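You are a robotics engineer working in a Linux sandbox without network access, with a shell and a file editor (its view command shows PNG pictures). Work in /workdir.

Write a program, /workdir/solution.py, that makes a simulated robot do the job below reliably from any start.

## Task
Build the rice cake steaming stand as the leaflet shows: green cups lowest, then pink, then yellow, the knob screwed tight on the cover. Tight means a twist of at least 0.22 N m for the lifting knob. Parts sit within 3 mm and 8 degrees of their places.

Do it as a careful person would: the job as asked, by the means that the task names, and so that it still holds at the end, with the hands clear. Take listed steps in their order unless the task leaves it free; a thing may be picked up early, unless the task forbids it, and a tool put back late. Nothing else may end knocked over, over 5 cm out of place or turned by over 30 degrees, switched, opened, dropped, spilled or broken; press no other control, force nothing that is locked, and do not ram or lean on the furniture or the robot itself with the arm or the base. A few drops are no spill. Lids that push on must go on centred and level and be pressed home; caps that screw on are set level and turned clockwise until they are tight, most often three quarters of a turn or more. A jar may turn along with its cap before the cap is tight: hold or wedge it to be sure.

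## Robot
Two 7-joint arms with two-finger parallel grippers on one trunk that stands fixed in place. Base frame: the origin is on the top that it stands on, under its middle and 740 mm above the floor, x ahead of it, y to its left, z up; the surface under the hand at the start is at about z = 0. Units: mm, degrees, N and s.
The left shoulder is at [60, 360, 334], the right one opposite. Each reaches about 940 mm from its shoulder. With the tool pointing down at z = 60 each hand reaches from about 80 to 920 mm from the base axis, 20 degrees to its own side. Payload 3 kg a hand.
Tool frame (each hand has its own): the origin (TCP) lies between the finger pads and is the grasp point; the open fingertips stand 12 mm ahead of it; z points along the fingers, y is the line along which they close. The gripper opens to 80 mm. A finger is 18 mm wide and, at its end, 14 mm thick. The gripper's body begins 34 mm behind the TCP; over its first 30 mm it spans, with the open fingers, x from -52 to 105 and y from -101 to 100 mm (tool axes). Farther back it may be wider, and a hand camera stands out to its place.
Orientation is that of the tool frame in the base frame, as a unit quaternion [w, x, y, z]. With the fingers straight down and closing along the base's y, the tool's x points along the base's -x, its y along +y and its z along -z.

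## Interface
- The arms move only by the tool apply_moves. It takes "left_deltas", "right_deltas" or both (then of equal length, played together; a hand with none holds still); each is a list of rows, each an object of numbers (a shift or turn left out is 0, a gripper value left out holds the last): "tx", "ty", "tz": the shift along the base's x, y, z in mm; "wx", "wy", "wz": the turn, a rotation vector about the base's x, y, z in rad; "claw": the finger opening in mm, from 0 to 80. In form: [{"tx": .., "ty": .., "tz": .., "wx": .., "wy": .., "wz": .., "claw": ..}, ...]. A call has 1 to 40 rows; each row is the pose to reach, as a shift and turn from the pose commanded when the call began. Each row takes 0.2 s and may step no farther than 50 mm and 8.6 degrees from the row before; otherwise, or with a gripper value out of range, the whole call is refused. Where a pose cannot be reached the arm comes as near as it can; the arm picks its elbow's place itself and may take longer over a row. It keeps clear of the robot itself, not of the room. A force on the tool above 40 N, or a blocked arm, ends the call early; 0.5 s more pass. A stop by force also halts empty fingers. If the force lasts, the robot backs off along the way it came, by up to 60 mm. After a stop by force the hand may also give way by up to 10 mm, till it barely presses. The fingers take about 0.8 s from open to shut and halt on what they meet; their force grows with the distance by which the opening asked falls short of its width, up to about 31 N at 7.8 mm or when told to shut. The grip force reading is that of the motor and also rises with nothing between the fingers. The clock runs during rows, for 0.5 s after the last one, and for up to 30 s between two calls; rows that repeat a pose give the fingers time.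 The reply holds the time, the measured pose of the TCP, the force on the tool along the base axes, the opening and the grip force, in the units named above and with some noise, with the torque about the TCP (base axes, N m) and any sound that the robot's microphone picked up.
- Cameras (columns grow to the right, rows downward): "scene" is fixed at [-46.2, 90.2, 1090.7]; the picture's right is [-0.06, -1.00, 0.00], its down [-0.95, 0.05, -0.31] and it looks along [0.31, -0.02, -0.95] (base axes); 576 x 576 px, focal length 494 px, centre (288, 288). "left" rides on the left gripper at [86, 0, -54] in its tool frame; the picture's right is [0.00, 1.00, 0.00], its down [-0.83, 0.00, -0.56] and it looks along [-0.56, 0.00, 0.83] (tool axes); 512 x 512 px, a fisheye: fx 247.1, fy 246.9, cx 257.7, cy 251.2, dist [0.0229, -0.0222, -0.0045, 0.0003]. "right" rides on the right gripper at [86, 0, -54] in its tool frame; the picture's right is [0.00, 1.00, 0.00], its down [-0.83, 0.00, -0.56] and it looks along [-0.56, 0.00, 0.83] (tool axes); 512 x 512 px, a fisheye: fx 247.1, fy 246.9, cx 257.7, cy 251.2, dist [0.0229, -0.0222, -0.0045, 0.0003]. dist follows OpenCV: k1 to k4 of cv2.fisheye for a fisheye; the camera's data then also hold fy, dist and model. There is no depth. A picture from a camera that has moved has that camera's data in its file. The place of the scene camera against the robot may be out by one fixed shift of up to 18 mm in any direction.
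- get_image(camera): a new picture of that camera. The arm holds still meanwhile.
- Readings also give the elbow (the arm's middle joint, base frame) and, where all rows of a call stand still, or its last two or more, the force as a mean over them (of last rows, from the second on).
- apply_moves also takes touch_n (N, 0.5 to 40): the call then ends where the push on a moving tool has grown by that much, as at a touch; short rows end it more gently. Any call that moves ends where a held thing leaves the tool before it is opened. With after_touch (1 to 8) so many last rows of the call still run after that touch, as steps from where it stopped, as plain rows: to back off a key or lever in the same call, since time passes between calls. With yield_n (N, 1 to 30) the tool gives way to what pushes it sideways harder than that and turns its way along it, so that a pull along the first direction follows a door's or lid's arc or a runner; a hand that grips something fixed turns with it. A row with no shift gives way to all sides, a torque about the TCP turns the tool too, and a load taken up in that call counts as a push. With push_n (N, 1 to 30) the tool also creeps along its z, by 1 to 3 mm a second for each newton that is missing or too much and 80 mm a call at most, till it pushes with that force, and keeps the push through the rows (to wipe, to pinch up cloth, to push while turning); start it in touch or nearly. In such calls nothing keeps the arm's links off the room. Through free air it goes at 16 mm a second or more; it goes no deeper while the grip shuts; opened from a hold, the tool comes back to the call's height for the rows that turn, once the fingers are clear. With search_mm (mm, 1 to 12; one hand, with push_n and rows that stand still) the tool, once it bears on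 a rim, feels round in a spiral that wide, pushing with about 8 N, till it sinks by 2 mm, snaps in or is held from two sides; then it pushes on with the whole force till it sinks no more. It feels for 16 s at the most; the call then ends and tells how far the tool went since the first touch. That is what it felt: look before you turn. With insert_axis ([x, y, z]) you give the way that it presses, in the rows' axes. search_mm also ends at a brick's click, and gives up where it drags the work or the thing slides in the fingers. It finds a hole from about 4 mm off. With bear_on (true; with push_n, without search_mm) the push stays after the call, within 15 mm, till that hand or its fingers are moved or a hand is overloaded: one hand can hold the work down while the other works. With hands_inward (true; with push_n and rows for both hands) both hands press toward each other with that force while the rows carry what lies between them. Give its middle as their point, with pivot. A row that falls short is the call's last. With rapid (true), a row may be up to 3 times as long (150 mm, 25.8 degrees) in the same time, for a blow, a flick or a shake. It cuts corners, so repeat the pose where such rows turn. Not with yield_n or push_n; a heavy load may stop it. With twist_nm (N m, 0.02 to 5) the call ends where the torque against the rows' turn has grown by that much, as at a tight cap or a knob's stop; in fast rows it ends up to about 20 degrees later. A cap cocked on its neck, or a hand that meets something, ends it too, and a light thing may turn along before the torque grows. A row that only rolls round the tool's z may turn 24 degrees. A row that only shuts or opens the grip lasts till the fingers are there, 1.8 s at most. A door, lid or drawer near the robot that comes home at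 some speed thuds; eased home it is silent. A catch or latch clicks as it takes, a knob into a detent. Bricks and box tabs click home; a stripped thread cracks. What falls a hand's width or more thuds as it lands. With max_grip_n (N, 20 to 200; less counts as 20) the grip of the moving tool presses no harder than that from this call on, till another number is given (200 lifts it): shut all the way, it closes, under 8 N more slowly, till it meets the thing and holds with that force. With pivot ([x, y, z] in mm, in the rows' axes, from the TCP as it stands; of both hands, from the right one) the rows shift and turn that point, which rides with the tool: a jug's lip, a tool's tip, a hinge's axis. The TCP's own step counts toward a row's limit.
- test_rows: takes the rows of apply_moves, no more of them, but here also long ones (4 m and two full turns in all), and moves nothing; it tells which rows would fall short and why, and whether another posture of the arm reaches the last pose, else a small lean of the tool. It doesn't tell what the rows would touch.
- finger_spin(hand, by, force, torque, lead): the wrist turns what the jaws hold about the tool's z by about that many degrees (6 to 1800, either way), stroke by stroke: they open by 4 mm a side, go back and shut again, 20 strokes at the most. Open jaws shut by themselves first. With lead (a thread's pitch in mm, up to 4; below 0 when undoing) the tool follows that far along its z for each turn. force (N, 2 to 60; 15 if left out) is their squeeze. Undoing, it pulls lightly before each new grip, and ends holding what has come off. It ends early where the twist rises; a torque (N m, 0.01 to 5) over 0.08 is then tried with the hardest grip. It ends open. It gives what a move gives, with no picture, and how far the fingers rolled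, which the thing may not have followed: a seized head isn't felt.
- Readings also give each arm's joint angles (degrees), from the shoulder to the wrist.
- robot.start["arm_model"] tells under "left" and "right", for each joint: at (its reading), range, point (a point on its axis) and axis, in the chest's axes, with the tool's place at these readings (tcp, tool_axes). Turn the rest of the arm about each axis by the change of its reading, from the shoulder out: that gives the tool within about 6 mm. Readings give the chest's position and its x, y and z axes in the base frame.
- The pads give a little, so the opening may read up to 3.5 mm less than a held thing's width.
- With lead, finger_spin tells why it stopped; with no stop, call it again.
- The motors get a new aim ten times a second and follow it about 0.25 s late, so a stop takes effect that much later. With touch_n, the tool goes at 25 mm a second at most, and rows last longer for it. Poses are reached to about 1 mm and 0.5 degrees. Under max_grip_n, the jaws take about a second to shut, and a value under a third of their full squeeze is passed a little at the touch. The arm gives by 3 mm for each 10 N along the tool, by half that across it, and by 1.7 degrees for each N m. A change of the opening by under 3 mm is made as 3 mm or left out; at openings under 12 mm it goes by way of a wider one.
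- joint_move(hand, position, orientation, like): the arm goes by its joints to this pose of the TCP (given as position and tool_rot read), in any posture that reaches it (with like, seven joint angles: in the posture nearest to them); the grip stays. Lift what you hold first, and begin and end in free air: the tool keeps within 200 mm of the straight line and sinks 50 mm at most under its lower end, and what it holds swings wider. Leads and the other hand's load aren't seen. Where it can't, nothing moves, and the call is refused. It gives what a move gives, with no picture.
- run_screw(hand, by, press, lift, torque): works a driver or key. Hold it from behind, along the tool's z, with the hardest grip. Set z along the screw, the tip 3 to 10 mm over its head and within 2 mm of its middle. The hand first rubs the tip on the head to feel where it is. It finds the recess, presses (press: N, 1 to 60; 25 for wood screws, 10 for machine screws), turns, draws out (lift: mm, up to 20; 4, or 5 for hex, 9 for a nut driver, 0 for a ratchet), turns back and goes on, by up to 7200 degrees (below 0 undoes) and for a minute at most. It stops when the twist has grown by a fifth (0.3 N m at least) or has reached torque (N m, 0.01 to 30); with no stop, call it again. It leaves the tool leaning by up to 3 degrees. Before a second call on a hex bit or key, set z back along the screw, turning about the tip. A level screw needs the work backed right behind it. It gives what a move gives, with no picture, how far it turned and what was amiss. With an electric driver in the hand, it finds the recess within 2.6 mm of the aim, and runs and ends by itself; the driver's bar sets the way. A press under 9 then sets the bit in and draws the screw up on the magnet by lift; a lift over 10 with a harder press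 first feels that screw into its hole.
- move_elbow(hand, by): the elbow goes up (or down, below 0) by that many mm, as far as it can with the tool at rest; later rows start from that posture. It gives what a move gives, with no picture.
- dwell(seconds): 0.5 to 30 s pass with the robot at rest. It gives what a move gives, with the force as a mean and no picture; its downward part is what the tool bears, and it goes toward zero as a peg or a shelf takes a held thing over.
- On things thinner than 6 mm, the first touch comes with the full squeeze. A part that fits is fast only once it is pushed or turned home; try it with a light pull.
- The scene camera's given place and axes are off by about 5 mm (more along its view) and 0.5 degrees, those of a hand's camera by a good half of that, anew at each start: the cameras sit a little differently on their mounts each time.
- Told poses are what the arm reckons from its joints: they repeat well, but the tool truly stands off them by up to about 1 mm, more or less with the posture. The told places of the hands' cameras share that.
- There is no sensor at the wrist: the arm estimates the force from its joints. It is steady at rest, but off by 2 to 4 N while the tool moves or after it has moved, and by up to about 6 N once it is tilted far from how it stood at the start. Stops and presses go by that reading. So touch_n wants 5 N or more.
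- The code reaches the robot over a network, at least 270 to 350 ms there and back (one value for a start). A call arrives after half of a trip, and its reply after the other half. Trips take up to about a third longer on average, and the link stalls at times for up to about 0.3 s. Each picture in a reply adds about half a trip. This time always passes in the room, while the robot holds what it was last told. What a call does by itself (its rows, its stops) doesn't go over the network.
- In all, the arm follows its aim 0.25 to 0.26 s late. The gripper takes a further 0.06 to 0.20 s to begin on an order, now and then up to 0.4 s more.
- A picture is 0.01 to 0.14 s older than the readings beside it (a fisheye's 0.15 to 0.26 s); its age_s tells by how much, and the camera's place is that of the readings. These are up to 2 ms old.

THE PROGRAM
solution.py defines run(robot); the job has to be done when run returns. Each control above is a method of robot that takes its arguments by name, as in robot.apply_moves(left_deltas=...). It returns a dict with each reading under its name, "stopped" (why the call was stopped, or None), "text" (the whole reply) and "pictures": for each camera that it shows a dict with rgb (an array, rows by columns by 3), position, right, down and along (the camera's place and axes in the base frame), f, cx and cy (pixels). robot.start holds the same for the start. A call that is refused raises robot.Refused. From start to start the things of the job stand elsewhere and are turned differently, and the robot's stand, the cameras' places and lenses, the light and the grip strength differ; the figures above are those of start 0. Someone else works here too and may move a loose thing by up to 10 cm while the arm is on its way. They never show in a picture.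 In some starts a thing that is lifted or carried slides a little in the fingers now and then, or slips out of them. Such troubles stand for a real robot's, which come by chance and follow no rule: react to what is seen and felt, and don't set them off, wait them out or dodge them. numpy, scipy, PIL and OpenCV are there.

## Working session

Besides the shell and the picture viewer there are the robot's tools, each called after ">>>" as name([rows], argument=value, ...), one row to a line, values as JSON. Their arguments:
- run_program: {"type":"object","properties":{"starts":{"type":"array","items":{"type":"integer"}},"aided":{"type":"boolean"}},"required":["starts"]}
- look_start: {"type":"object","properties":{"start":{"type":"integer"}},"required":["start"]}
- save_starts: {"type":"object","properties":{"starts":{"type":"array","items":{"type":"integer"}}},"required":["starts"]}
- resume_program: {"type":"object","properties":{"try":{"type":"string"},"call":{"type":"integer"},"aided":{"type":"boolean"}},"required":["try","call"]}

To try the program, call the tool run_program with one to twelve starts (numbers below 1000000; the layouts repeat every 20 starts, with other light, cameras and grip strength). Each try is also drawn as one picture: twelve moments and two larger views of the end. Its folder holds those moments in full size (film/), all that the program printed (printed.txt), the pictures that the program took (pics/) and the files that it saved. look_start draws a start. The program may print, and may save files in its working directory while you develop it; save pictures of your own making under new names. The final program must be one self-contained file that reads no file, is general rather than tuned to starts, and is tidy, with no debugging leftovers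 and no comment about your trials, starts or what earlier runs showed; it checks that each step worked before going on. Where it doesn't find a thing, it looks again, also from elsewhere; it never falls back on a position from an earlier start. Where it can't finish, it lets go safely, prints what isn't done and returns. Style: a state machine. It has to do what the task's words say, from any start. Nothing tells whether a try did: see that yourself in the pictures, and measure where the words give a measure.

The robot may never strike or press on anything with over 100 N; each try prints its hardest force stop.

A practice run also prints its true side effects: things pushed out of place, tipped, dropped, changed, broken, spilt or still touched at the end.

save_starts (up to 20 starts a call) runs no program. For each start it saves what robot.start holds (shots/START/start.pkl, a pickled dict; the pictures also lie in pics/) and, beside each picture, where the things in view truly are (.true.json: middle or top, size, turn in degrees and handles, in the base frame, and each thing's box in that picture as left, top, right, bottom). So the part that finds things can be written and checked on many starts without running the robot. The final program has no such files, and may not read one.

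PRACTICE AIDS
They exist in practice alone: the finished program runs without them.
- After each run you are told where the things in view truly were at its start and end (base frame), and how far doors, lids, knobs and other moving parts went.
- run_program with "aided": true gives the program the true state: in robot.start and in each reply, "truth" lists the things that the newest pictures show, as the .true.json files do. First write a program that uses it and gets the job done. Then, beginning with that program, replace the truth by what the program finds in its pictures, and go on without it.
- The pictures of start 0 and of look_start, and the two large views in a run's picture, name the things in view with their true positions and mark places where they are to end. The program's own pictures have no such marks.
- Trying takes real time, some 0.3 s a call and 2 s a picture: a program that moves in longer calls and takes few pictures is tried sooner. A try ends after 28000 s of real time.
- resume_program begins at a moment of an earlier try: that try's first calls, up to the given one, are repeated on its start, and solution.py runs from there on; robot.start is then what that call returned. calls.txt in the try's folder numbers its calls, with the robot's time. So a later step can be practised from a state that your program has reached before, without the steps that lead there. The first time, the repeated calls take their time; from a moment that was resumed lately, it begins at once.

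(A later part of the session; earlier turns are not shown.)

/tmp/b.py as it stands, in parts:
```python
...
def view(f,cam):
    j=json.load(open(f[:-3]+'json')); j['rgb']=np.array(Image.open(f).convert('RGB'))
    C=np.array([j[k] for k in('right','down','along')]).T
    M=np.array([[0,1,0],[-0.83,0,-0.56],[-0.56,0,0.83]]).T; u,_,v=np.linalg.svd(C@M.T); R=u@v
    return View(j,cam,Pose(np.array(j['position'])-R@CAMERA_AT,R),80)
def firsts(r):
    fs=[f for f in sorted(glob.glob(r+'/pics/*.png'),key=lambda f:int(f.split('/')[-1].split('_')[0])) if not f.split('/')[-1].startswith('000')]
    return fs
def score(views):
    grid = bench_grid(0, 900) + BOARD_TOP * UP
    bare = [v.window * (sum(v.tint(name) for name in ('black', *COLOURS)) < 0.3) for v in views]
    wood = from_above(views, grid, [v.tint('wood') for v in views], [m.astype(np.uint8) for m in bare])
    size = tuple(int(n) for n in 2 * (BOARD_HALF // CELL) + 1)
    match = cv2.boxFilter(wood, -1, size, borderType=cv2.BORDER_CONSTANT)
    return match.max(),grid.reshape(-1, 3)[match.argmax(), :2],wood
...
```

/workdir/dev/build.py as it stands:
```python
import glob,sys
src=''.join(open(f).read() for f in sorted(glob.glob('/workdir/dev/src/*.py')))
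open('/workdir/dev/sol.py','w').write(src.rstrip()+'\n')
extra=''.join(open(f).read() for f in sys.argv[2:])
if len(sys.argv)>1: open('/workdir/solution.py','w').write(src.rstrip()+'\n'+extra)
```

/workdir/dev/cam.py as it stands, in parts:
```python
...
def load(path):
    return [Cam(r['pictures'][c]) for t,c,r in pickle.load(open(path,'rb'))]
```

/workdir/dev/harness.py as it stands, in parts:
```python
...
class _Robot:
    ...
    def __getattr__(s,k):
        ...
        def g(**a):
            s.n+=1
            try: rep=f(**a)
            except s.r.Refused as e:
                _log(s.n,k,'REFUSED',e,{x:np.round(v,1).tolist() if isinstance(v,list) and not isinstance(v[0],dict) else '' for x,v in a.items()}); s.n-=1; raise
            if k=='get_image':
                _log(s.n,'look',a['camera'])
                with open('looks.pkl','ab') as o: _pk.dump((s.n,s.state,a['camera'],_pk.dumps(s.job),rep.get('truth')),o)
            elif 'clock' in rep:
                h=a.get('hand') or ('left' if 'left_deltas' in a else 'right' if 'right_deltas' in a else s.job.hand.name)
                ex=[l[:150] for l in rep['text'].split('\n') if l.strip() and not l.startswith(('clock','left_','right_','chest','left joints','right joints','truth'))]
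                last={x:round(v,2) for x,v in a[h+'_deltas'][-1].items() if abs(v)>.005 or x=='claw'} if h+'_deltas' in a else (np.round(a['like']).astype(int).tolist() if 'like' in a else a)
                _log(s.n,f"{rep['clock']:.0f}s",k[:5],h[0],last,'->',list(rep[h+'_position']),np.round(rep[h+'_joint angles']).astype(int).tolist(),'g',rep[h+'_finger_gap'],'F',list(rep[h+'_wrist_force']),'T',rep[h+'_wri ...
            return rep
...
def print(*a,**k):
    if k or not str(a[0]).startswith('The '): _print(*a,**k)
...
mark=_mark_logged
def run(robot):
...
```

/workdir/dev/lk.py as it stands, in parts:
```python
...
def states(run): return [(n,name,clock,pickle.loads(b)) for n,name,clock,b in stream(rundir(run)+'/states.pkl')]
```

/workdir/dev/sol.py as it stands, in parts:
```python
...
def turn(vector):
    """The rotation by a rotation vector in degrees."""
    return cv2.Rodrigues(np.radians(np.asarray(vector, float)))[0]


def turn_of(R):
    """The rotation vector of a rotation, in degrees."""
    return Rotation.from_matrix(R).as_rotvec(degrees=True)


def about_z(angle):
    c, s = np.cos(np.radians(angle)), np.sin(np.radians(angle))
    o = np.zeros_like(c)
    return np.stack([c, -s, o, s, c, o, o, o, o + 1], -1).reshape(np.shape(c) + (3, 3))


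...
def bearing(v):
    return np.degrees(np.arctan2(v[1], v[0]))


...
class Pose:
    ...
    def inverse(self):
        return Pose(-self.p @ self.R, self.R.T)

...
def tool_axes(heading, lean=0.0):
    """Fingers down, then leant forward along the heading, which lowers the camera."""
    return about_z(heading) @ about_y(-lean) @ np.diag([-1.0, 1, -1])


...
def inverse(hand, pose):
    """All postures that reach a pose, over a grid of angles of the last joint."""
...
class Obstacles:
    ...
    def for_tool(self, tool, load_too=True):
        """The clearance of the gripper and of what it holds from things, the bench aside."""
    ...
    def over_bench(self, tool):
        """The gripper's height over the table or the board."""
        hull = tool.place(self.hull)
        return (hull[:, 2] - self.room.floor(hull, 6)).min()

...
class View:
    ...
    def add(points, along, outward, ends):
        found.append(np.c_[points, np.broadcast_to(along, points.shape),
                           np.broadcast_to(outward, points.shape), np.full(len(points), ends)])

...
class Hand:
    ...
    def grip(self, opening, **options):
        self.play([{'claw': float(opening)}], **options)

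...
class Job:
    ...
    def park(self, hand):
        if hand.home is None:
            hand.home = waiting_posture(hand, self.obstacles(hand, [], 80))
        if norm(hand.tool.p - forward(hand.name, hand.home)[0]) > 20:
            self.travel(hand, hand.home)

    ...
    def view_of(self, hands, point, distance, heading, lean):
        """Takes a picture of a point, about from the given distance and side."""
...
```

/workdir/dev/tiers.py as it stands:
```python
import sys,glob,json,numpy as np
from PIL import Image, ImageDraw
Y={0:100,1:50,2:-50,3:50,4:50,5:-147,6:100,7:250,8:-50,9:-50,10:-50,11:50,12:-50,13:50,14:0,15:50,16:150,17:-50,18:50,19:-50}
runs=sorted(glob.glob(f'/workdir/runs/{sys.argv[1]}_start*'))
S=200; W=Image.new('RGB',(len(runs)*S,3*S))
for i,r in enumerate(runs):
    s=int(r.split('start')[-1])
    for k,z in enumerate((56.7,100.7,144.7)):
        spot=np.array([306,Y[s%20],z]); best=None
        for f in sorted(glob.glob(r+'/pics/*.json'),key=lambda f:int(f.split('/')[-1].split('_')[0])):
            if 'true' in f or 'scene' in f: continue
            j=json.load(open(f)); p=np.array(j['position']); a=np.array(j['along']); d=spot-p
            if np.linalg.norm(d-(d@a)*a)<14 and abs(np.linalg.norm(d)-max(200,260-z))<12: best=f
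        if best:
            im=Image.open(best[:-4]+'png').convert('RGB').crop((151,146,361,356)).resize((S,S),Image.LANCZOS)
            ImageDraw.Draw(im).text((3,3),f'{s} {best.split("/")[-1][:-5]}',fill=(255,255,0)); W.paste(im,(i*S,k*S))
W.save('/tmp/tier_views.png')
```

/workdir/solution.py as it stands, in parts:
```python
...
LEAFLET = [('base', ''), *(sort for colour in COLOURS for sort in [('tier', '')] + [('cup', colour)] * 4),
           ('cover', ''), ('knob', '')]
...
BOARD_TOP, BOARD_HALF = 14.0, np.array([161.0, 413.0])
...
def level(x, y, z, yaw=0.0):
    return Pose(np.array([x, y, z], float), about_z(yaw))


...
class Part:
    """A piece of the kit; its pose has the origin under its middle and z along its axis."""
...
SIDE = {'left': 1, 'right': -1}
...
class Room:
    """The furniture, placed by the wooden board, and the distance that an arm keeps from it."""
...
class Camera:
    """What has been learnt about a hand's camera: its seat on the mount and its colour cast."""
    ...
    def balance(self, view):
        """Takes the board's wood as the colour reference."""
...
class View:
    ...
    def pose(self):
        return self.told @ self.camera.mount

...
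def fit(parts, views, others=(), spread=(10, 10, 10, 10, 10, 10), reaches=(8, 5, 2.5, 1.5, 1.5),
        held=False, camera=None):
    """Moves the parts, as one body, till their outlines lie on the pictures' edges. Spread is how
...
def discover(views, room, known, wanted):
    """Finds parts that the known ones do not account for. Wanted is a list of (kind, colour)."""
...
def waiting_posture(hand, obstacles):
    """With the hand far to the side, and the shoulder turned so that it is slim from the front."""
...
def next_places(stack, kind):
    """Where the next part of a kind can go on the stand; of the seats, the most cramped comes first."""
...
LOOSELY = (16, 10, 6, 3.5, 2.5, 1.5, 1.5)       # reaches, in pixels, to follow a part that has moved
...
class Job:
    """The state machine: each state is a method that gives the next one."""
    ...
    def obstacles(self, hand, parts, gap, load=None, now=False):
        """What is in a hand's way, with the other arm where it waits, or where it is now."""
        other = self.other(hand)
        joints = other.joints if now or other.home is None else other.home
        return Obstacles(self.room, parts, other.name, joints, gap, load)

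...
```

```bash
cd /workdir/dev; cp /workdir/solution.py solution_v045.py; cat > /tmp/mk.py <<'EOF'
# builds a states.pkl for the end of a clean run, from its own pictures
import sys; sys.path.insert(0,'/tmp')
from b import *
import pickle
r='/workdir/runs/045_start174'; fs=firsts(r)
cams={'left':Camera(),'right':Camera()}; hand=lambda f:f.split('_')[-1][:-4]
vs=[view(f,cams[hand(f)]) for f in fs[:2]]
for v in vs: v.camera.balance(v)
board=score(vs)[1]; scene=np.array(json.load(open(r+'/pics/000_scene.json'))['position'])
room=Room(board,scene); base=discover([vs[0]],room,[],LEAFLET[:1])[0]
for g in (fs[2:7],fs[7:12]):
    c=cams[hand(g[0])]; views=[view(f,c) for f in g]
    base.pose=level(*base.pose.p[:2],BOARD_TOP,base.pose.yaw)
    fit([base],views,(),(10,10,.5,.1,.1,.1),LOOSELY,camera=c); fit([base],views,(),(3,3,.5,.1,.1,20),(2.5,2.5,1.5,1.5),camera=c)
    print(hand(g[0]),mark(base,views,()),base.pose.p,base.pose.yaw)
class R: start={f'{h}_joint angles':np.zeros(7) for h in SIDE}|{'pictures':{'scene':{'position':scene}}}
job=Job(R); job.room=room; job.calibrated=True; job.stack=[base]
for h in SIDE: job.hands[h].camera=cams[h]; job.hands[h].robot=None; job.hands[h].readings={}
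for kind,col in LEAFLET[1:10]:
    pl=next_places(job.stack,kind)
    if col=='pink': pl=[p for p in pl if not(p.p[0]>305 and p.p[1]<0)]
    job.stack.append(Part(kind,pl[0],col,True))
job.record=10
pickle.dump((531,'survey',1108.,pickle.dumps(job)),open(r+'/states.pkl','wb'))
EOF
PYTHONPATH=.:$PYTHONPATH python3 /tmp/mk.py; tail -2 ../runs/045_start174/calls.txt
cat > /tmp/hook.py <<'EOF'
for h in job.hands.values():
    h.trail=[h.joints]
for h in job.hands.values():
    h.home=waiting_posture(h,job.obstacles(h,[],80))
_run=Job.release
def _rel(self,_run=_run):
    r=_run(self); return self.finish
Job.release=_rel
EOF
echo "045_start174 survey exec(open('/tmp/hook.py').read())" > resume.txt
sed -i 's/l\[:150\] for l in rep/l[:260] for l in rep/' harness.py; python3 build.py x harness.py
```

```text
right 0.99305344 [ 3.04944271e+02 -1.24505487e-01  1.44553732e+01] -0.2895524575954637
left 1.0 [ 3.05972280e+02 -4.77699952e-02  1.41626408e+01] 0.15402877425061348
530 1105.4 s joint_move
531 1108.0 s joint_move
```

>>> resume_program(try="045_start174", call=531)

```text
start 174: the program ran to its end; ended at 1586 s after 205 calls; force stops 0; side effects: none; picture: runs/046_start174/film.png
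truly, at the start (base frame, mm): steaming tier middle [285.0, 380.0, 36.0], turned 96.0 degrees; green cake cup middle [350.0, -228.0, 29.0], turned -96.0 degrees; green cake cup middle [193.0, -144.0, 19.0], turned 42.0 degrees; green cake cup middle [448.0, -297.0, 29.0], turned -81.0 degrees; green cake cup middle [304.0, -438.0, 16.0], turned 98.0 degrees; steaming tier middle [541.0, 351.0, 35.0], turned -87.0 degrees; pink cake cup middle [447.0, -194.0, 29.0], turned 33.0 degrees; pink cake cup middle [199.0, -334.0, 19.0], turned -163.0 degrees; pink cake cup middle [481.0, -437.0, 16.0], turned -146.0 degrees; pink cake cup middle [457.0, -68.0, 29.0], turned -78.0 degrees; steaming tier middle [295.0, 168.0, 36.0], turned -90.0 degrees; yellow cake cup middle [247.0, -245.0, 29.0], turned -128.0 degrees; yellow cake cup middle [377.0, -303.0, 29.0], turned 16.0 degrees; yellow cake cup middle [371.0, -442.0, 19.0], turned 132.0 degrees; yellow cake cup middle [340.0, -111.0, 29.0], turned -57.0 degrees; drip cover middle [520.0, 148.0, 25.0], turned 14.0 degrees
truly, at the end (base frame, mm): steaming tier middle [285.0, 380.0, 36.0], turned 96.0 degrees; green cake cup middle [339.0, -34.0, 42.0], turned 120.0 degrees; steaming tier middle [306.0, 0.0, 102.0], turned -90.0 degrees; pink cake cup middle [271.0, -34.0, 86.0], turned 131.0 degrees; pink cake cup middle [171.0, -311.0, 15.0], turned 161.0 degrees; pink cake cup middle [339.0, 35.0, 86.0], turned 139.0 degrees; pink cake cup middle [272.0, 35.0, 86.0], turned 80.0 degrees; steaming tier middle [305.0, 0.0, 58.0], turned 180.0 degrees; yellow cake cup middle [480.0, -112.0, 29.0], turned -107.0 degrees; yellow cake cup middle [377.0, -303.0, 29.0], turned 16.0 degrees; yellow cake cup middle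 [371.0, -442.0, 19.0], turned 132.0 degrees; yellow cake cup middle [340.0, -111.0, 29.0], turned -57.0 degrees; drip cover middle [520.0, 148.0, 25.0], turned 14.0 degrees; lifting knob middle [614.0, 11.0, 14.0], turned -145.0 degrees
Setback: the left hand fell short.
Setback: the left hand fell short.
Setback: no pink cup can be reached.
Setback: no pink cup can be reached.
Setback: the left hand fell short.
Setback: the left hand fell short.
Setback: the left hand fell short.
Setback: the left hand fell short.
Setback: the left hand fell short.
Setback: the left hand fell short.
Not done: pink cup, tier, yellow cup, yellow cup, yellow cup, yellow cup, cover, knob, tightening the knob
calls 730 clock 1586.3 real 414 cpu 74 step 10
```

```bash
cd /workdir/runs/046_start174; grep -B3 'fell short' log.txt | grep -E 'joint|apply' | sed -E 's/ g [0-9.]+ F \[[^]]*\] T [-0-9.]+//; s/left hand out of reach, approached as far as the arm can: //; s/\{.hand.: .., //' | cut -c1-270
```

```text
549 1140s apply l {'tx': 1.2, 'ty': -0.7, 'tz': -73.75} -> [171.2, -309.7, 89.1] [25, 67, 60, 97, -34, 45, -72] row 3 (row 3: the arm would meet the robot's body; short by 6.0 mm and 0.0 degrees)
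573 1195s apply l {'tx': 0.92, 'ty': -1.2, 'tz': -74.25, 'wz': 0.01} -> [171.8, -309.0, 88.8] [26, 64, 58, 97, -30, 44, -74] row 3 (row 3: the arm would meet the robot's body; short by 7.0 mm and 0.0 degrees)
622 1310s joint l [14, 1, -6, 127, -31, 41, 5] -> [634.6, 313.6, 304.7] [15, 1, -7, 127, -31, 41, 5]
623 joint_move REFUSED it found no way there; nothing moved 'position': [170.8, -311.1, 104.5], 'like': [41.1, 44.5, 36.5, 113.3, -29.8, 7.2, -17.0], 'orientation': [0.1, 0.8, 0.6, -0.2]}
623 1317s apply l {'tx': -463.83, 'ty': -624.72, 'tz': -200.2, 'wx': -0.53, 'wy': 0.25, 'wz': -1.56} -> [201.9, -301.6, 103.6] [41, 43, 34, 114, -28, 8, -18] row 28 (row 28: the arm would meet the robot's body; short by 32.0 mm and 3.0 degrees)
639 1356s joint l [17, 0, -8, 127, -24, 40, 0] -> [630.8, 295.6, 309.3] [17, 0, -8, 127, -24, 40, 1]
640 joint_move REFUSED it found no way there; nothing moved 'position': [171.0, -310.7, 104.5], 'like': [45.6, 42.0, 33.1, 114.5, -15.3, 5.6, -28.0], 'orientation': [0.1, 0.8, 0.6, -0.2]}
640 1363s apply l {'tx': -459.78, 'ty': -606.31, 'tz': -204.8, 'wx': -0.49, 'wy': 0.19, 'wz': -1.53} -> [198.7, -300.1, 106.0] [43, 41, 33, 115, -19, 7, -25] row 28 (row 28: the arm would meet the robot's body; short by 29.0 mm and 3.0 degrees)
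660 1407s apply l {'tx': 2.02, 'ty': -0.46, 'tz': -73.54, 'wx': -0.01} -> [171.4, -310.4, 89.7] [26, 62, 56, 102, -31, 36, -63] row 3 (row 3: the arm would meet the robot's body; short by 7.0 mm and 0.0 degrees)
682 1455s joint l [16, 0, -8, 127, -24, 40, 0] -> [630.1, 299.6, 309.0] [17, 0, -8, 127, -24, 40, 0]
683 joint_move REFUSED it found no way there; nothing moved 'position': [171.0, -310.8, 104.5], 'like': [45.5, 42.0, 33.1, 114.5, -15.4, 5.7, -28.0], 'orientation': [0.1, 0.8, 0.6, -0.2]}
683 1462s apply l {'tx': -459.13, 'ty': -610.39, 'tz': -204.5, 'wx': -0.48, 'wy': 0.19, 'wz': -1.53} -> [201.2, -300.8, 107.1] [43, 41, 32, 115, -20, 7, -24] row 28 (row 28: the arm would meet the robot's body; short by 32.0 mm and 3.0 degrees)
705 1514s joint l [1, 41, 53, 105, -43, 68, -48] -> [489.0, -56.9, 146.6] [2, 40, 51, 105, -42, 67, -49]
706 joint_move REFUSED it found no way there; nothing moved 'position': [170.3, -311.3, 104.5], 'like': [24.3, 80.5, 73.8, 85.5, -48.0, 68.5, -83.0], 'orientation': [-0.0, 1.0, -0.0, -0.3]}
706 1521s apply l {'tx': -318.67, 'ty': -254.43, 'tz': -42.1, 'wx': -0.49, 'wy': 0.57, 'wz': -0.95} -> [176.2, -309.0, 104.9] [27, 72, 66, 87, -37, 64, -87] row 28 (row 28: the arm would meet the robot's body; short by 6.0 mm and 1.0 degrees)
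726 1571s joint l [11, 42, 47, 98, -38, 84, -57] -> [454.7, -49.9, 148.3] [11, 42, 47, 98, -38, 84, -57]
727 joint_move REFUSED it found no way there; nothing moved 'position': [171.1, -309.7, 104.5], 'like': [25.8, 89.8, 83.2, 79.3, -58.3, 81.7, -89.0], 'orientation': [-0.0, 1.0, -0.1, -0.3]}
727 1579s apply l {'tx': -283.65, 'ty': -259.76, 'tz': -43.8, 'wx': -0.67, 'wy': 0.64, 'wz': -0.88} -> [181.4, -302.7, 105.3] [30, 70, 63, 82, -34, 71, -96] row 27 (row 27: the arm would meet the robot's body; short by 3.0 mm and 1.0 degrees)
```

```bash
cd /workdir/dev; cat > /tmp/hook.py <<'EOF'
import pickle
def scan(self):
    out=[]
    for h in self.hands.values():
        h.trail=[h.joints]; h.home=waiting_posture(h,self.obstacles(h,[],80))
    for h in self.hands.values():
        self.hand=h
        self.view_of([h], np.array([400,-150.,14]), 420, -45 if h.name=='left' else 60, -10)
        ob=self.obstacles(h,[],56)
        for heading in range(0,360,15):
            for lean in (-60,-50,-40,-30,-20,-10,0,10,20,30):
                T=Pose(np.array([171,-311,29.]),tool_axes(heading,lean))
                if ob.over_bench(T)<1 or not len(inverse(h.name,T)) or ob.for_tool(T)<-35: continue
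                t=h.tool; row=np.r_[T.p-t.p,np.radians(turn_of(T.R@t.R.T))].tolist()
                try: rep=h.robot.r.test_rows(**{h.name+'_deltas':[dict(zip(('tx','ty','tz','wx','wy','wz'),row))]})
                except Exception as e: rep={'text':'REF '+str(e)}
                out.append((h.name,heading,lean,ob.for_tool(T),{k:v for k,v in rep.items() if k!='pictures'}))
        self.park(h)
    pickle.dump(out,open('scan.pkl','wb'))
Job.survey=scan
job.run(job.survey); job.run=lambda s:None
EOF
cd /workdir/dev; python3 build.py x harness.py
```

```text
(no output)
```

>>> resume_program(try="045_start174", call=531)

```text
start 174: the program ran to its end; ended at 1146 s after 101 calls; force stops 0; side effects: none; picture: runs/047_start174/film.png
truly, at the start (base frame, mm): steaming tier middle [285.0, 380.0, 36.0], turned 96.0 degrees; green cake cup middle [350.0, -228.0, 29.0], turned -96.0 degrees; green cake cup middle [193.0, -144.0, 19.0], turned 42.0 degrees; green cake cup middle [448.0, -297.0, 29.0], turned -81.0 degrees; green cake cup middle [304.0, -438.0, 16.0], turned 98.0 degrees; steaming tier middle [541.0, 351.0, 35.0], turned -87.0 degrees; pink cake cup middle [447.0, -194.0, 29.0], turned 33.0 degrees; pink cake cup middle [199.0, -334.0, 19.0], turned -163.0 degrees; pink cake cup middle [481.0, -437.0, 16.0], turned -146.0 degrees; pink cake cup middle [457.0, -68.0, 29.0], turned -78.0 degrees; steaming tier middle [295.0, 168.0, 36.0], turned -90.0 degrees; yellow cake cup middle [247.0, -245.0, 29.0], turned -128.0 degrees; yellow cake cup middle [377.0, -303.0, 29.0], turned 16.0 degrees; yellow cake cup middle [371.0, -442.0, 19.0], turned 132.0 degrees; yellow cake cup middle [340.0, -111.0, 29.0], turned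 -57.0 degrees; drip cover middle [520.0, 148.0, 25.0], turned 14.0 degrees
truly, at the end (base frame, mm): steaming tier middle [285.0, 380.0, 36.0], turned 96.0 degrees; green cake cup middle [339.0, -34.0, 42.0], turned 120.0 degrees; steaming tier middle [306.0, 0.0, 102.0], turned -90.0 degrees; pink cake cup middle [271.0, -34.0, 86.0], turned 131.0 degrees; pink cake cup middle [171.0, -311.0, 15.0], turned 161.0 degrees; pink cake cup middle [339.0, 35.0, 86.0], turned 139.0 degrees; pink cake cup middle [272.0, 35.0, 86.0], turned 80.0 degrees; steaming tier middle [305.0, 0.0, 58.0], turned 180.0 degrees; yellow cake cup middle [480.0, -112.0, 29.0], turned -107.0 degrees; yellow cake cup middle [377.0, -303.0, 29.0], turned 16.0 degrees; yellow cake cup middle [371.0, -442.0, 19.0], turned 132.0 degrees; yellow cake cup middle [340.0, -111.0, 29.0], turned -57.0 degrees; drip cover middle [520.0, 148.0, 25.0], turned 14.0 degrees; lifting knob middle [614.0, 11.0, 14.0], turned -145.0 degrees
calls 537 clock 1146.0 real 51 cpu 1 step 10
```

```bash
cd /workdir/runs/047_start174; python3 - <<'EOF'
import pickle,re,collections
o=pickle.load(open('scan.pkl','rb')); print(len(o),o[0][4].keys())
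C=collections.defaultdict(list)
for h,hd,l,g,r in o: C[re.sub(r'-?[\d.]+','#',r['text'])].append((h,hd,l,r['text']))
for k,v in C.items(): print(len(v),v[0][:3],v[0][3][:420].replace('\n',' / '))
EOF
```

```text
95 dict_keys(['stopped', 'text', 'left hand would fall short'])
18 ('left', 0, -40) left hand would fall short: row 1 (row 1: the arm would meet the robot's body; short by 36.0 mm and 5.0 degrees; no clear posture reaches the last pose from here; it does with the tool turned by [-16.0, 21.0, 14.0] degrees about the base axes)
24 ('left', 60, -10) left hand would fall short: row 1 (row 1: the arm would meet the robot's body; short by 80.0 mm and 20.0 degrees; no clear posture reaches the last pose from here)
7 ('left', 60, 0) left hand would fall short: row 1 (row 1: the arm would meet the other arm; short by 105.0 mm and 27.0 degrees; no clear posture reaches the last pose from here)
10 ('right', 0, -40) right hand would fall short: row 1 (row 1: the arm would meet the robot's body; short by 32.0 mm and 6.0 degrees; no clear posture reaches the last pose from here; it does with the tool turned by [-16.0, 21.0, 14.0] degrees about the base axes)
8 ('right', 45, -30) right hand would fall short: row 1 (row 1: joint 2, 4 at its end (1 is at the shoulder); short by 73.0 mm and 5.0 degrees; no clear posture reaches the last pose from here; it does with the tool turned by [-2.0, 28.0, -11.0] degrees about the base axes)
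18 ('right', 60, -10) right hand would fall short: row 1 (row 1: the arm would meet the robot's body; short by 189.0 mm and 0.0 degrees; no clear posture reaches the last pose from here)
9 ('right', 75, -10) right hand would fall short: row 1 (row 1: joint 2, 4 at its end (1 is at the shoulder); short by 181.0 mm and 8.0 degrees; no clear posture reaches the last pose from here)
1 ('right', 330, -30) right hand would fall short: row 1 (row 1: joint 4 at its end (1 is at the shoulder); short by 101.0 mm and 26.0 degrees; no clear posture reaches the last pose from here)
```

```bash
cd /workdir/dev; cat > /tmp/s.py <<'EOF'
import pickle,re
from sol import *
o=pickle.load(open('/workdir/runs/047_start174/scan.pkl','rb'))
for h,hd,l,g,r in o:
    m=re.search(r'turned by \[(.*?)\]',r['text']); s=re.search(r'short by ([\d.]+)',r['text'])
    if m:
        R=turn(np.array(eval(m[1])))@tool_axes(hd,l); z=R[:,2]
        print(h[0],hd,l,'gap %.0f'%g,'short',s[1],'-> tilt %.0f body toward %.0f, y-axis bearing %.0f z %.2f'%(np.degrees(np.arccos(-z[2])),bearing(-z),bearing(R[:,1]),R[2,1]))
print([(h[0],hd,l,int(g),int(float(re.search(r'short by ([\d.]+)',r['text'])[1]))) for h,hd,l,g,r in o if h=='left'])
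EOF
PYTHONPATH=.:$PYTHONPATH python3 /tmp/s.py
```

```text
l 0 -40 gap -20 short 36.0 -> tilt 64 body toward 23, y-axis bearing 107 z -0.22
l 0 -30 gap -32 short 49.0 -> tilt 55 body toward 26, y-axis bearing 104 z -0.27
l 15 -40 gap -21 short 37.0 -> tilt 55 body toward 15, y-axis bearing 105 z -0.00
l 30 -40 gap -20 short 37.0 -> tilt 55 body toward 30, y-axis bearing 120 z -0.01
l 45 -40 gap -21 short 38.0 -> tilt 65 body toward 22, y-axis bearing 118 z 0.22
l 45 -30 gap -34 short 50.0 -> tilt 55 body toward 19, y-axis bearing 120 z 0.27
l 180 10 gap -16 short 51.0 -> tilt 40 body toward -0, y-axis bearing -90 z 0.00
l 180 20 gap -6 short 36.0 -> tilt 46 body toward 29, y-axis bearing -79 z 0.31
l 180 30 gap 4 short 19.0 -> tilt 42 body toward 15, y-axis bearing -84 z 0.15
l 195 10 gap -13 short 47.0 -> tilt 40 body toward 15, y-axis bearing -75 z 0.00
l 195 20 gap -2 short 31.0 -> tilt 46 body toward 45, y-axis bearing -64 z 0.32
l 195 30 gap 8 short 13.0 -> tilt 42 body toward 31, y-axis bearing -69 z 0.16
l 210 10 gap -11 short 50.0 -> tilt 40 body toward 30, y-axis bearing -60 z -0.00
l 210 20 gap -1 short 34.0 -> tilt 46 body toward 60, y-axis bearing -49 z 0.32
l 210 30 gap 9 short 13.0 -> tilt 42 body toward 45, y-axis bearing -54 z 0.14
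l 225 10 gap -16 short 50.0 -> tilt 40 body toward 45, y-axis bearing -45 z 0.00
l 225 20 gap -6 short 36.0 -> tilt 46 body toward 16, y-axis bearing -56 z -0.31
l 225 30 gap 4 short 19.0 -> tilt 46 body toward 45, y-axis bearing -45 z 0.00
r 0 -40 gap -20 short 32.0 -> tilt 64 body toward 23, y-axis bearing 107 z -0.22
r 0 -30 gap -32 short 79.0 -> tilt 55 body toward 26, y-axis bearing 104 z -0.27
r 15 -40 gap -21 short 32.0 -> tilt 55 body toward 15, y-axis bearing 105 z -0.00
r 30 -40 gap -20 short 32.0 -> tilt 55 body toward 30, y-axis bearing 120 z 0.01
r 45 -40 gap -21 short 34.0 -> tilt 64 body toward 68, y-axis bearing 152 z -0.22
r 45 -30 gap -34 short 73.0 -> tilt 55 body toward 19, y-axis bearing 120 z 0.27
r 180 10 gap -16 short 189.0 -> tilt 40 body toward -0, y-axis bearing -90 z 0.00
r 180 20 gap -6 short 174.0 -> tilt 46 body toward 29, y-axis bearing -79 z 0.31
r 180 30 gap 4 short 137.0 -> tilt 42 body toward 15, y-axis bearing -84 z 0.15
r 195 10 gap -13 short 185.0 -> tilt 40 body toward 15, y-axis bearing -75 z 0.00
r 195 20 gap -2 short 162.0 -> tilt 35 body toward 15, y-axis bearing -75 z 0.00
r 195 30 gap 8 short 103.0 -> tilt 42 body toward 31, y-axis bearing -69 z 0.16
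r 210 10 gap -11 short 181.0 -> tilt 40 body toward 30, y-axis bearing -60 z -0.00
r 210 20 gap -1 short 141.0 -> tilt 46 body toward 60, y-axis bearing -49 z 0.32
r 210 30 gap 9 short 73.0 -> tilt 42 body toward 45, y-axis bearing -54 z 0.14
r 225 10 gap -16 short 179.0 -> tilt 40 body toward 45, y-axis bearing -45 z 0.00
r 225 20 gap -6 short 133.0 -> tilt 46 body toward 16, y-axis bearing -56 z -0.31
r 225 30 gap 4 short 72.0 -> tilt 46 body toward 45, y-axis bearing -45 z 0.00
[('l', 0, -40, -19, 36), ('l', 0, -30, -32, 49), ('l', 15, -40, -20, 37), ('l', 30, -40, -19, 37), ('l', 45, -40, -20, 38), ('l', 45, -30, -33, 50), ('l', 60, -10, -28, 80), ('l', 60, 0, -26, 105), ('l', 60, 10, -34, 127), ('l', 75, -10, -26, 96), ('l', 90, -60, -14, 40), ('l', 150, 10, -31, 48), ('l', 150, 20, -20, 40), ('l', 150, 30, -11, 33), ('l', 165, 0, -21, 65), ('l', 165, 10, -13, 52), ('l', 165, 20, -5, 39), ('l', 165, 30, 1, 23), ('l', 180, 0, -25, 63), ('l', 180, 10, -16, 51), ('l', 180, 20, -6, 36), ('l', 180, 30, 3, 19), ('l', 195, -10, -34, 107), ('l', 195, 0, -23, 61), ('l', 195, 10, -12, 47), ('l', 195, 20, -2, 31), ('l', 195, 30, 8, 13), ('l', 210, -10, -33, 95), ('l', 210, 0, -21, 65), ('l', 210, 10, -11, 50), ('l', 210, 20, -1, 34), ('l', 210, 30, 9, 13), ('l', 225, 0, -25, 61), ('l', 225, 10, -15, 50), ('l', 225, 20, -6, 36), ('l', 225, 30, 4, 19), ('l', 240, -10, -34, 91), ('l', 240, 0, -21, 63), ('l', 240, 10, -14, 44), ('l', 255, 10, -26, 93), ('l', 330, -40, -5, 91), ('l', 330, -30, -11, 103), ('l', 330, -20, -20, 123), ('l', 330, -10, -31, 113), ('l', 345, -40, -13, 36), ('l', 345, -30, -19, 44), ('l', 345, -20, -23, 66), ('l', 345, -10, -24, 91), ('l', 345, 0, -21, 113)]
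```

```bash
cd /workdir/dev; cat > /tmp/hook.py <<'EOF'
import pickle
def scan(self):
    out=[]; rng=np.random.default_rng(1); texts=set()
    for h in self.hands.values():
        h.trail=[h.joints]; h.home=waiting_posture(h,self.obstacles(h,[],80))
    h=self.hands['left']; self.hand=h
    self.view_of([h], np.array([400,-150.,14]), 420, -45, -10); h.grip(56)
    t=h.tool
    def ok(T):
        row=np.r_[T.p-t.p,np.radians(turn_of(T.R@t.R.T))].tolist()
        x=h.robot.r.test_rows(left_deltas=[dict(zip(('tx','ty','tz','wx','wy','wz'),row))])['text']
        texts.add(''.join(c for c in x if not c.isdigit() and c not in '-.'))
        return 'no clear posture' not in x
    cfg=[(b,z,hd,l) for b in (25,) for z in (25,45,70,100,140,190) for hd,l in ((180,0),(180,15),(180,30),(0,0),(0,-20),(0,-35),(0,-45),(0,-55),(90,0))]
    cfg+=[(rng.uniform(-25,75),rng.choice([rng.uniform(18,45),rng.uniform(45,150)],p=[.65,.35]),*((rng.uniform(120,240),rng.uniform(0,36)) if i%3==0 else (rng.uniform(-60,60),rng.uniform(-62,-15)) if i%3==1 else (rng.uniform(0,360),rng.uniform(-40,30)))) for i in range(150)]
    for b,z,hd,l in cfg:
        P=lambda r:Pose(np.array([60,-360,z])+about_z(b)@[r,0,0],tool_axes(b+hd,l))
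        lo,hi=70,262
        if not len(inverse('left',P(hi))) or not len(inverse('left',P(110))): continue
        for _ in range(7):
            m=(lo+hi)/2
            if ok(P(m)): hi=m
            else: lo=m
        out.append((b,z,hd,l,hi))
    pickle.dump((out,texts),open('scan.pkl','wb'))
Job.survey=scan
job.run(job.survey); job.run=lambda s:None
EOF
```

```text
(no output)
```

>>> resume_program(try="045_start174", call=531)

```text
start 174: the program ran to its end; ended at 1480 s after 1109 calls; force stops 0; side effects: none; picture: runs/048_start174/film.png
truly, at the start (base frame, mm): steaming tier middle [285.0, 380.0, 36.0], turned 96.0 degrees; green cake cup middle [350.0, -228.0, 29.0], turned -96.0 degrees; green cake cup middle [193.0, -144.0, 19.0], turned 42.0 degrees; green cake cup middle [448.0, -297.0, 29.0], turned -81.0 degrees; green cake cup middle [304.0, -438.0, 16.0], turned 98.0 degrees; steaming tier middle [541.0, 351.0, 35.0], turned -87.0 degrees; pink cake cup middle [447.0, -194.0, 29.0], turned 33.0 degrees; pink cake cup middle [199.0, -334.0, 19.0], turned -163.0 degrees; pink cake cup middle [481.0, -437.0, 16.0], turned -146.0 degrees; pink cake cup middle [457.0, -68.0, 29.0], turned -78.0 degrees; steaming tier middle [295.0, 168.0, 36.0], turned -90.0 degrees; yellow cake cup middle [247.0, -245.0, 29.0], turned -128.0 degrees; yellow cake cup middle [377.0, -303.0, 29.0], turned 16.0 degrees; yellow cake cup middle [371.0, -442.0, 19.0], turned 132.0 degrees; yellow cake cup middle [340.0, -111.0, 29.0], turned -57.0 degrees; drip cover middle [520.0, 148.0, 25.0], turned 14.0 degrees
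truly, at the end (base frame, mm): steaming tier middle [285.0, 380.0, 36.0], turned 96.0 degrees; green cake cup middle [339.0, -34.0, 42.0], turned 120.0 degrees; steaming tier middle [306.0, 0.0, 102.0], turned -90.0 degrees; pink cake cup middle [271.0, -34.0, 86.0], turned 131.0 degrees; pink cake cup middle [171.0, -311.0, 15.0], turned 161.0 degrees; pink cake cup middle [339.0, 35.0, 86.0], turned 139.0 degrees; pink cake cup middle [272.0, 35.0, 86.0], turned 80.0 degrees; steaming tier middle [305.0, 0.0, 58.0], turned 180.0 degrees; yellow cake cup middle [480.0, -112.0, 29.0], turned -107.0 degrees; yellow cake cup middle [377.0, -303.0, 29.0], turned 16.0 degrees; yellow cake cup middle [371.0, -442.0, 19.0], turned 132.0 degrees; yellow cake cup middle [340.0, -111.0, 29.0], turned -57.0 degrees; drip cover middle [520.0, 148.0, 25.0], turned 14.0 degrees; lifting knob middle [614.0, 11.0, 14.0], turned -145.0 degrees; stand foot middle [305.0, 0.0, 106.0], turned -90.0 degrees; steaming board middle [375.0, 0.0, 7.0], turned -90.0 degrees
calls 534 clock 1105.5 real 428 cpu 3 step 10
```

```bash
cd /workdir/runs/048_start174; python3 - <<'EOF'
import pickle
o,t=pickle.load(open('scan.pkl','rb')); print(len(o))
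for x in t:
    if 'no clear' not in x: print(x[:300])
print('hd,l: (180,0),(180,15),(180,30),(0,0),(0,-20),(0,-35),(0,-45),(0,-55),(90,0)')
for z in (25,45,70,100,140,190): print(z,[round(r) for b,zz,hd,l,r in o if b==25 and zz==z])
EOF
```

```text
158
every row is in reach
left hand would fall short: row  (row : the arm would meet the robot's body; short by  mm and  degrees; another posture of the arm reaches the last pose)
left hand would fall short: row  (row : the arm would meet the other arm; short by  mm and  degrees; another posture of the arm reaches the last pose)
hd,l: (180,0),(180,15),(180,30),(0,0),(0,-20),(0,-35),(0,-45),(0,-55),(90,0)
25 [156, 142, 127, 212, 182, 154, 138, 120, 206]
45 [156, 142, 127, 212, 182, 154, 138, 115, 206]
70 [156, 142, 127, 214, 176, 120, 115, 115, 206]
100 [157, 118, 116, 200, 145, 118, 115, 116, 206]
140 [145, 114, 116, 184, 130, 116, 115, 115, 170]
190 [136, 96, 78, 175, 146, 130, 112, 91, 180]
```

```bash
cd /workdir/dev; ls; cmp /workdir/runs/045_start103/solution.py solution_v045.py && echo same_as_run; cmp /workdir/solution.py solution_v045.py; wc -l solution_v045.py; python3 tiers.py 045; ls -la /tmp/tier_views.png
```

```text
build.py
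cam.py
data.py
ed.py
exp1.py
exp2.py
harness.py
ik.py
kin.py
lg
lk.py
m1.py
m2.py
m3.py
m4.py
meas.py
mini.py
mont.py
mosaic.py
resume.txt
sb
sol.py
solution_v043.py
solution_v045.py
src
t_1.py
t_3.py
t_4.py
t_5.py
t_8.py
t_ag.py
t_au.py
t_b.py
t_bore.py
t_c.py
t_c2.py
t_c3.py
t_c4.py
t_c5.py
t_cal.py
t_cal2.py
t_cal3.py
t_cup.py
t_d15.py
t_dbg.py
t_dbg2.py
t_find.py
t_find2.py
t_k.py
t_lay.py
t_mount.py
t_nw.py
t_pc.py
t_pl.py
t_plan.py
t_prof.py
t_r.py
t_r2.py
t_rel.py
t_rel2.py
t_rf.py
t_rod.py
t_s7.py
t_seat.py
t_self.py
t_self2.py
t_self3.py
t_self4.py
t_tip.py
t_tip2.py
t_tw.py
t_y.py
tiers.py
tv.py
same_as_run
1989 solution_v045.py
-rw-r--r-- 1 agent agent 1737422 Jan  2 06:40 /tmp/tier_views.pngcmp: EOF on ‘solution_v045.py’ after byte 96425, line 1989
```

```bash
cd /workdir/dev; cp solution_v045.py /workdir/solution.py; cmp /workdir/runs/045_start103/solution.py /workdir/solution.py && echo restored
```

```text
restored
```

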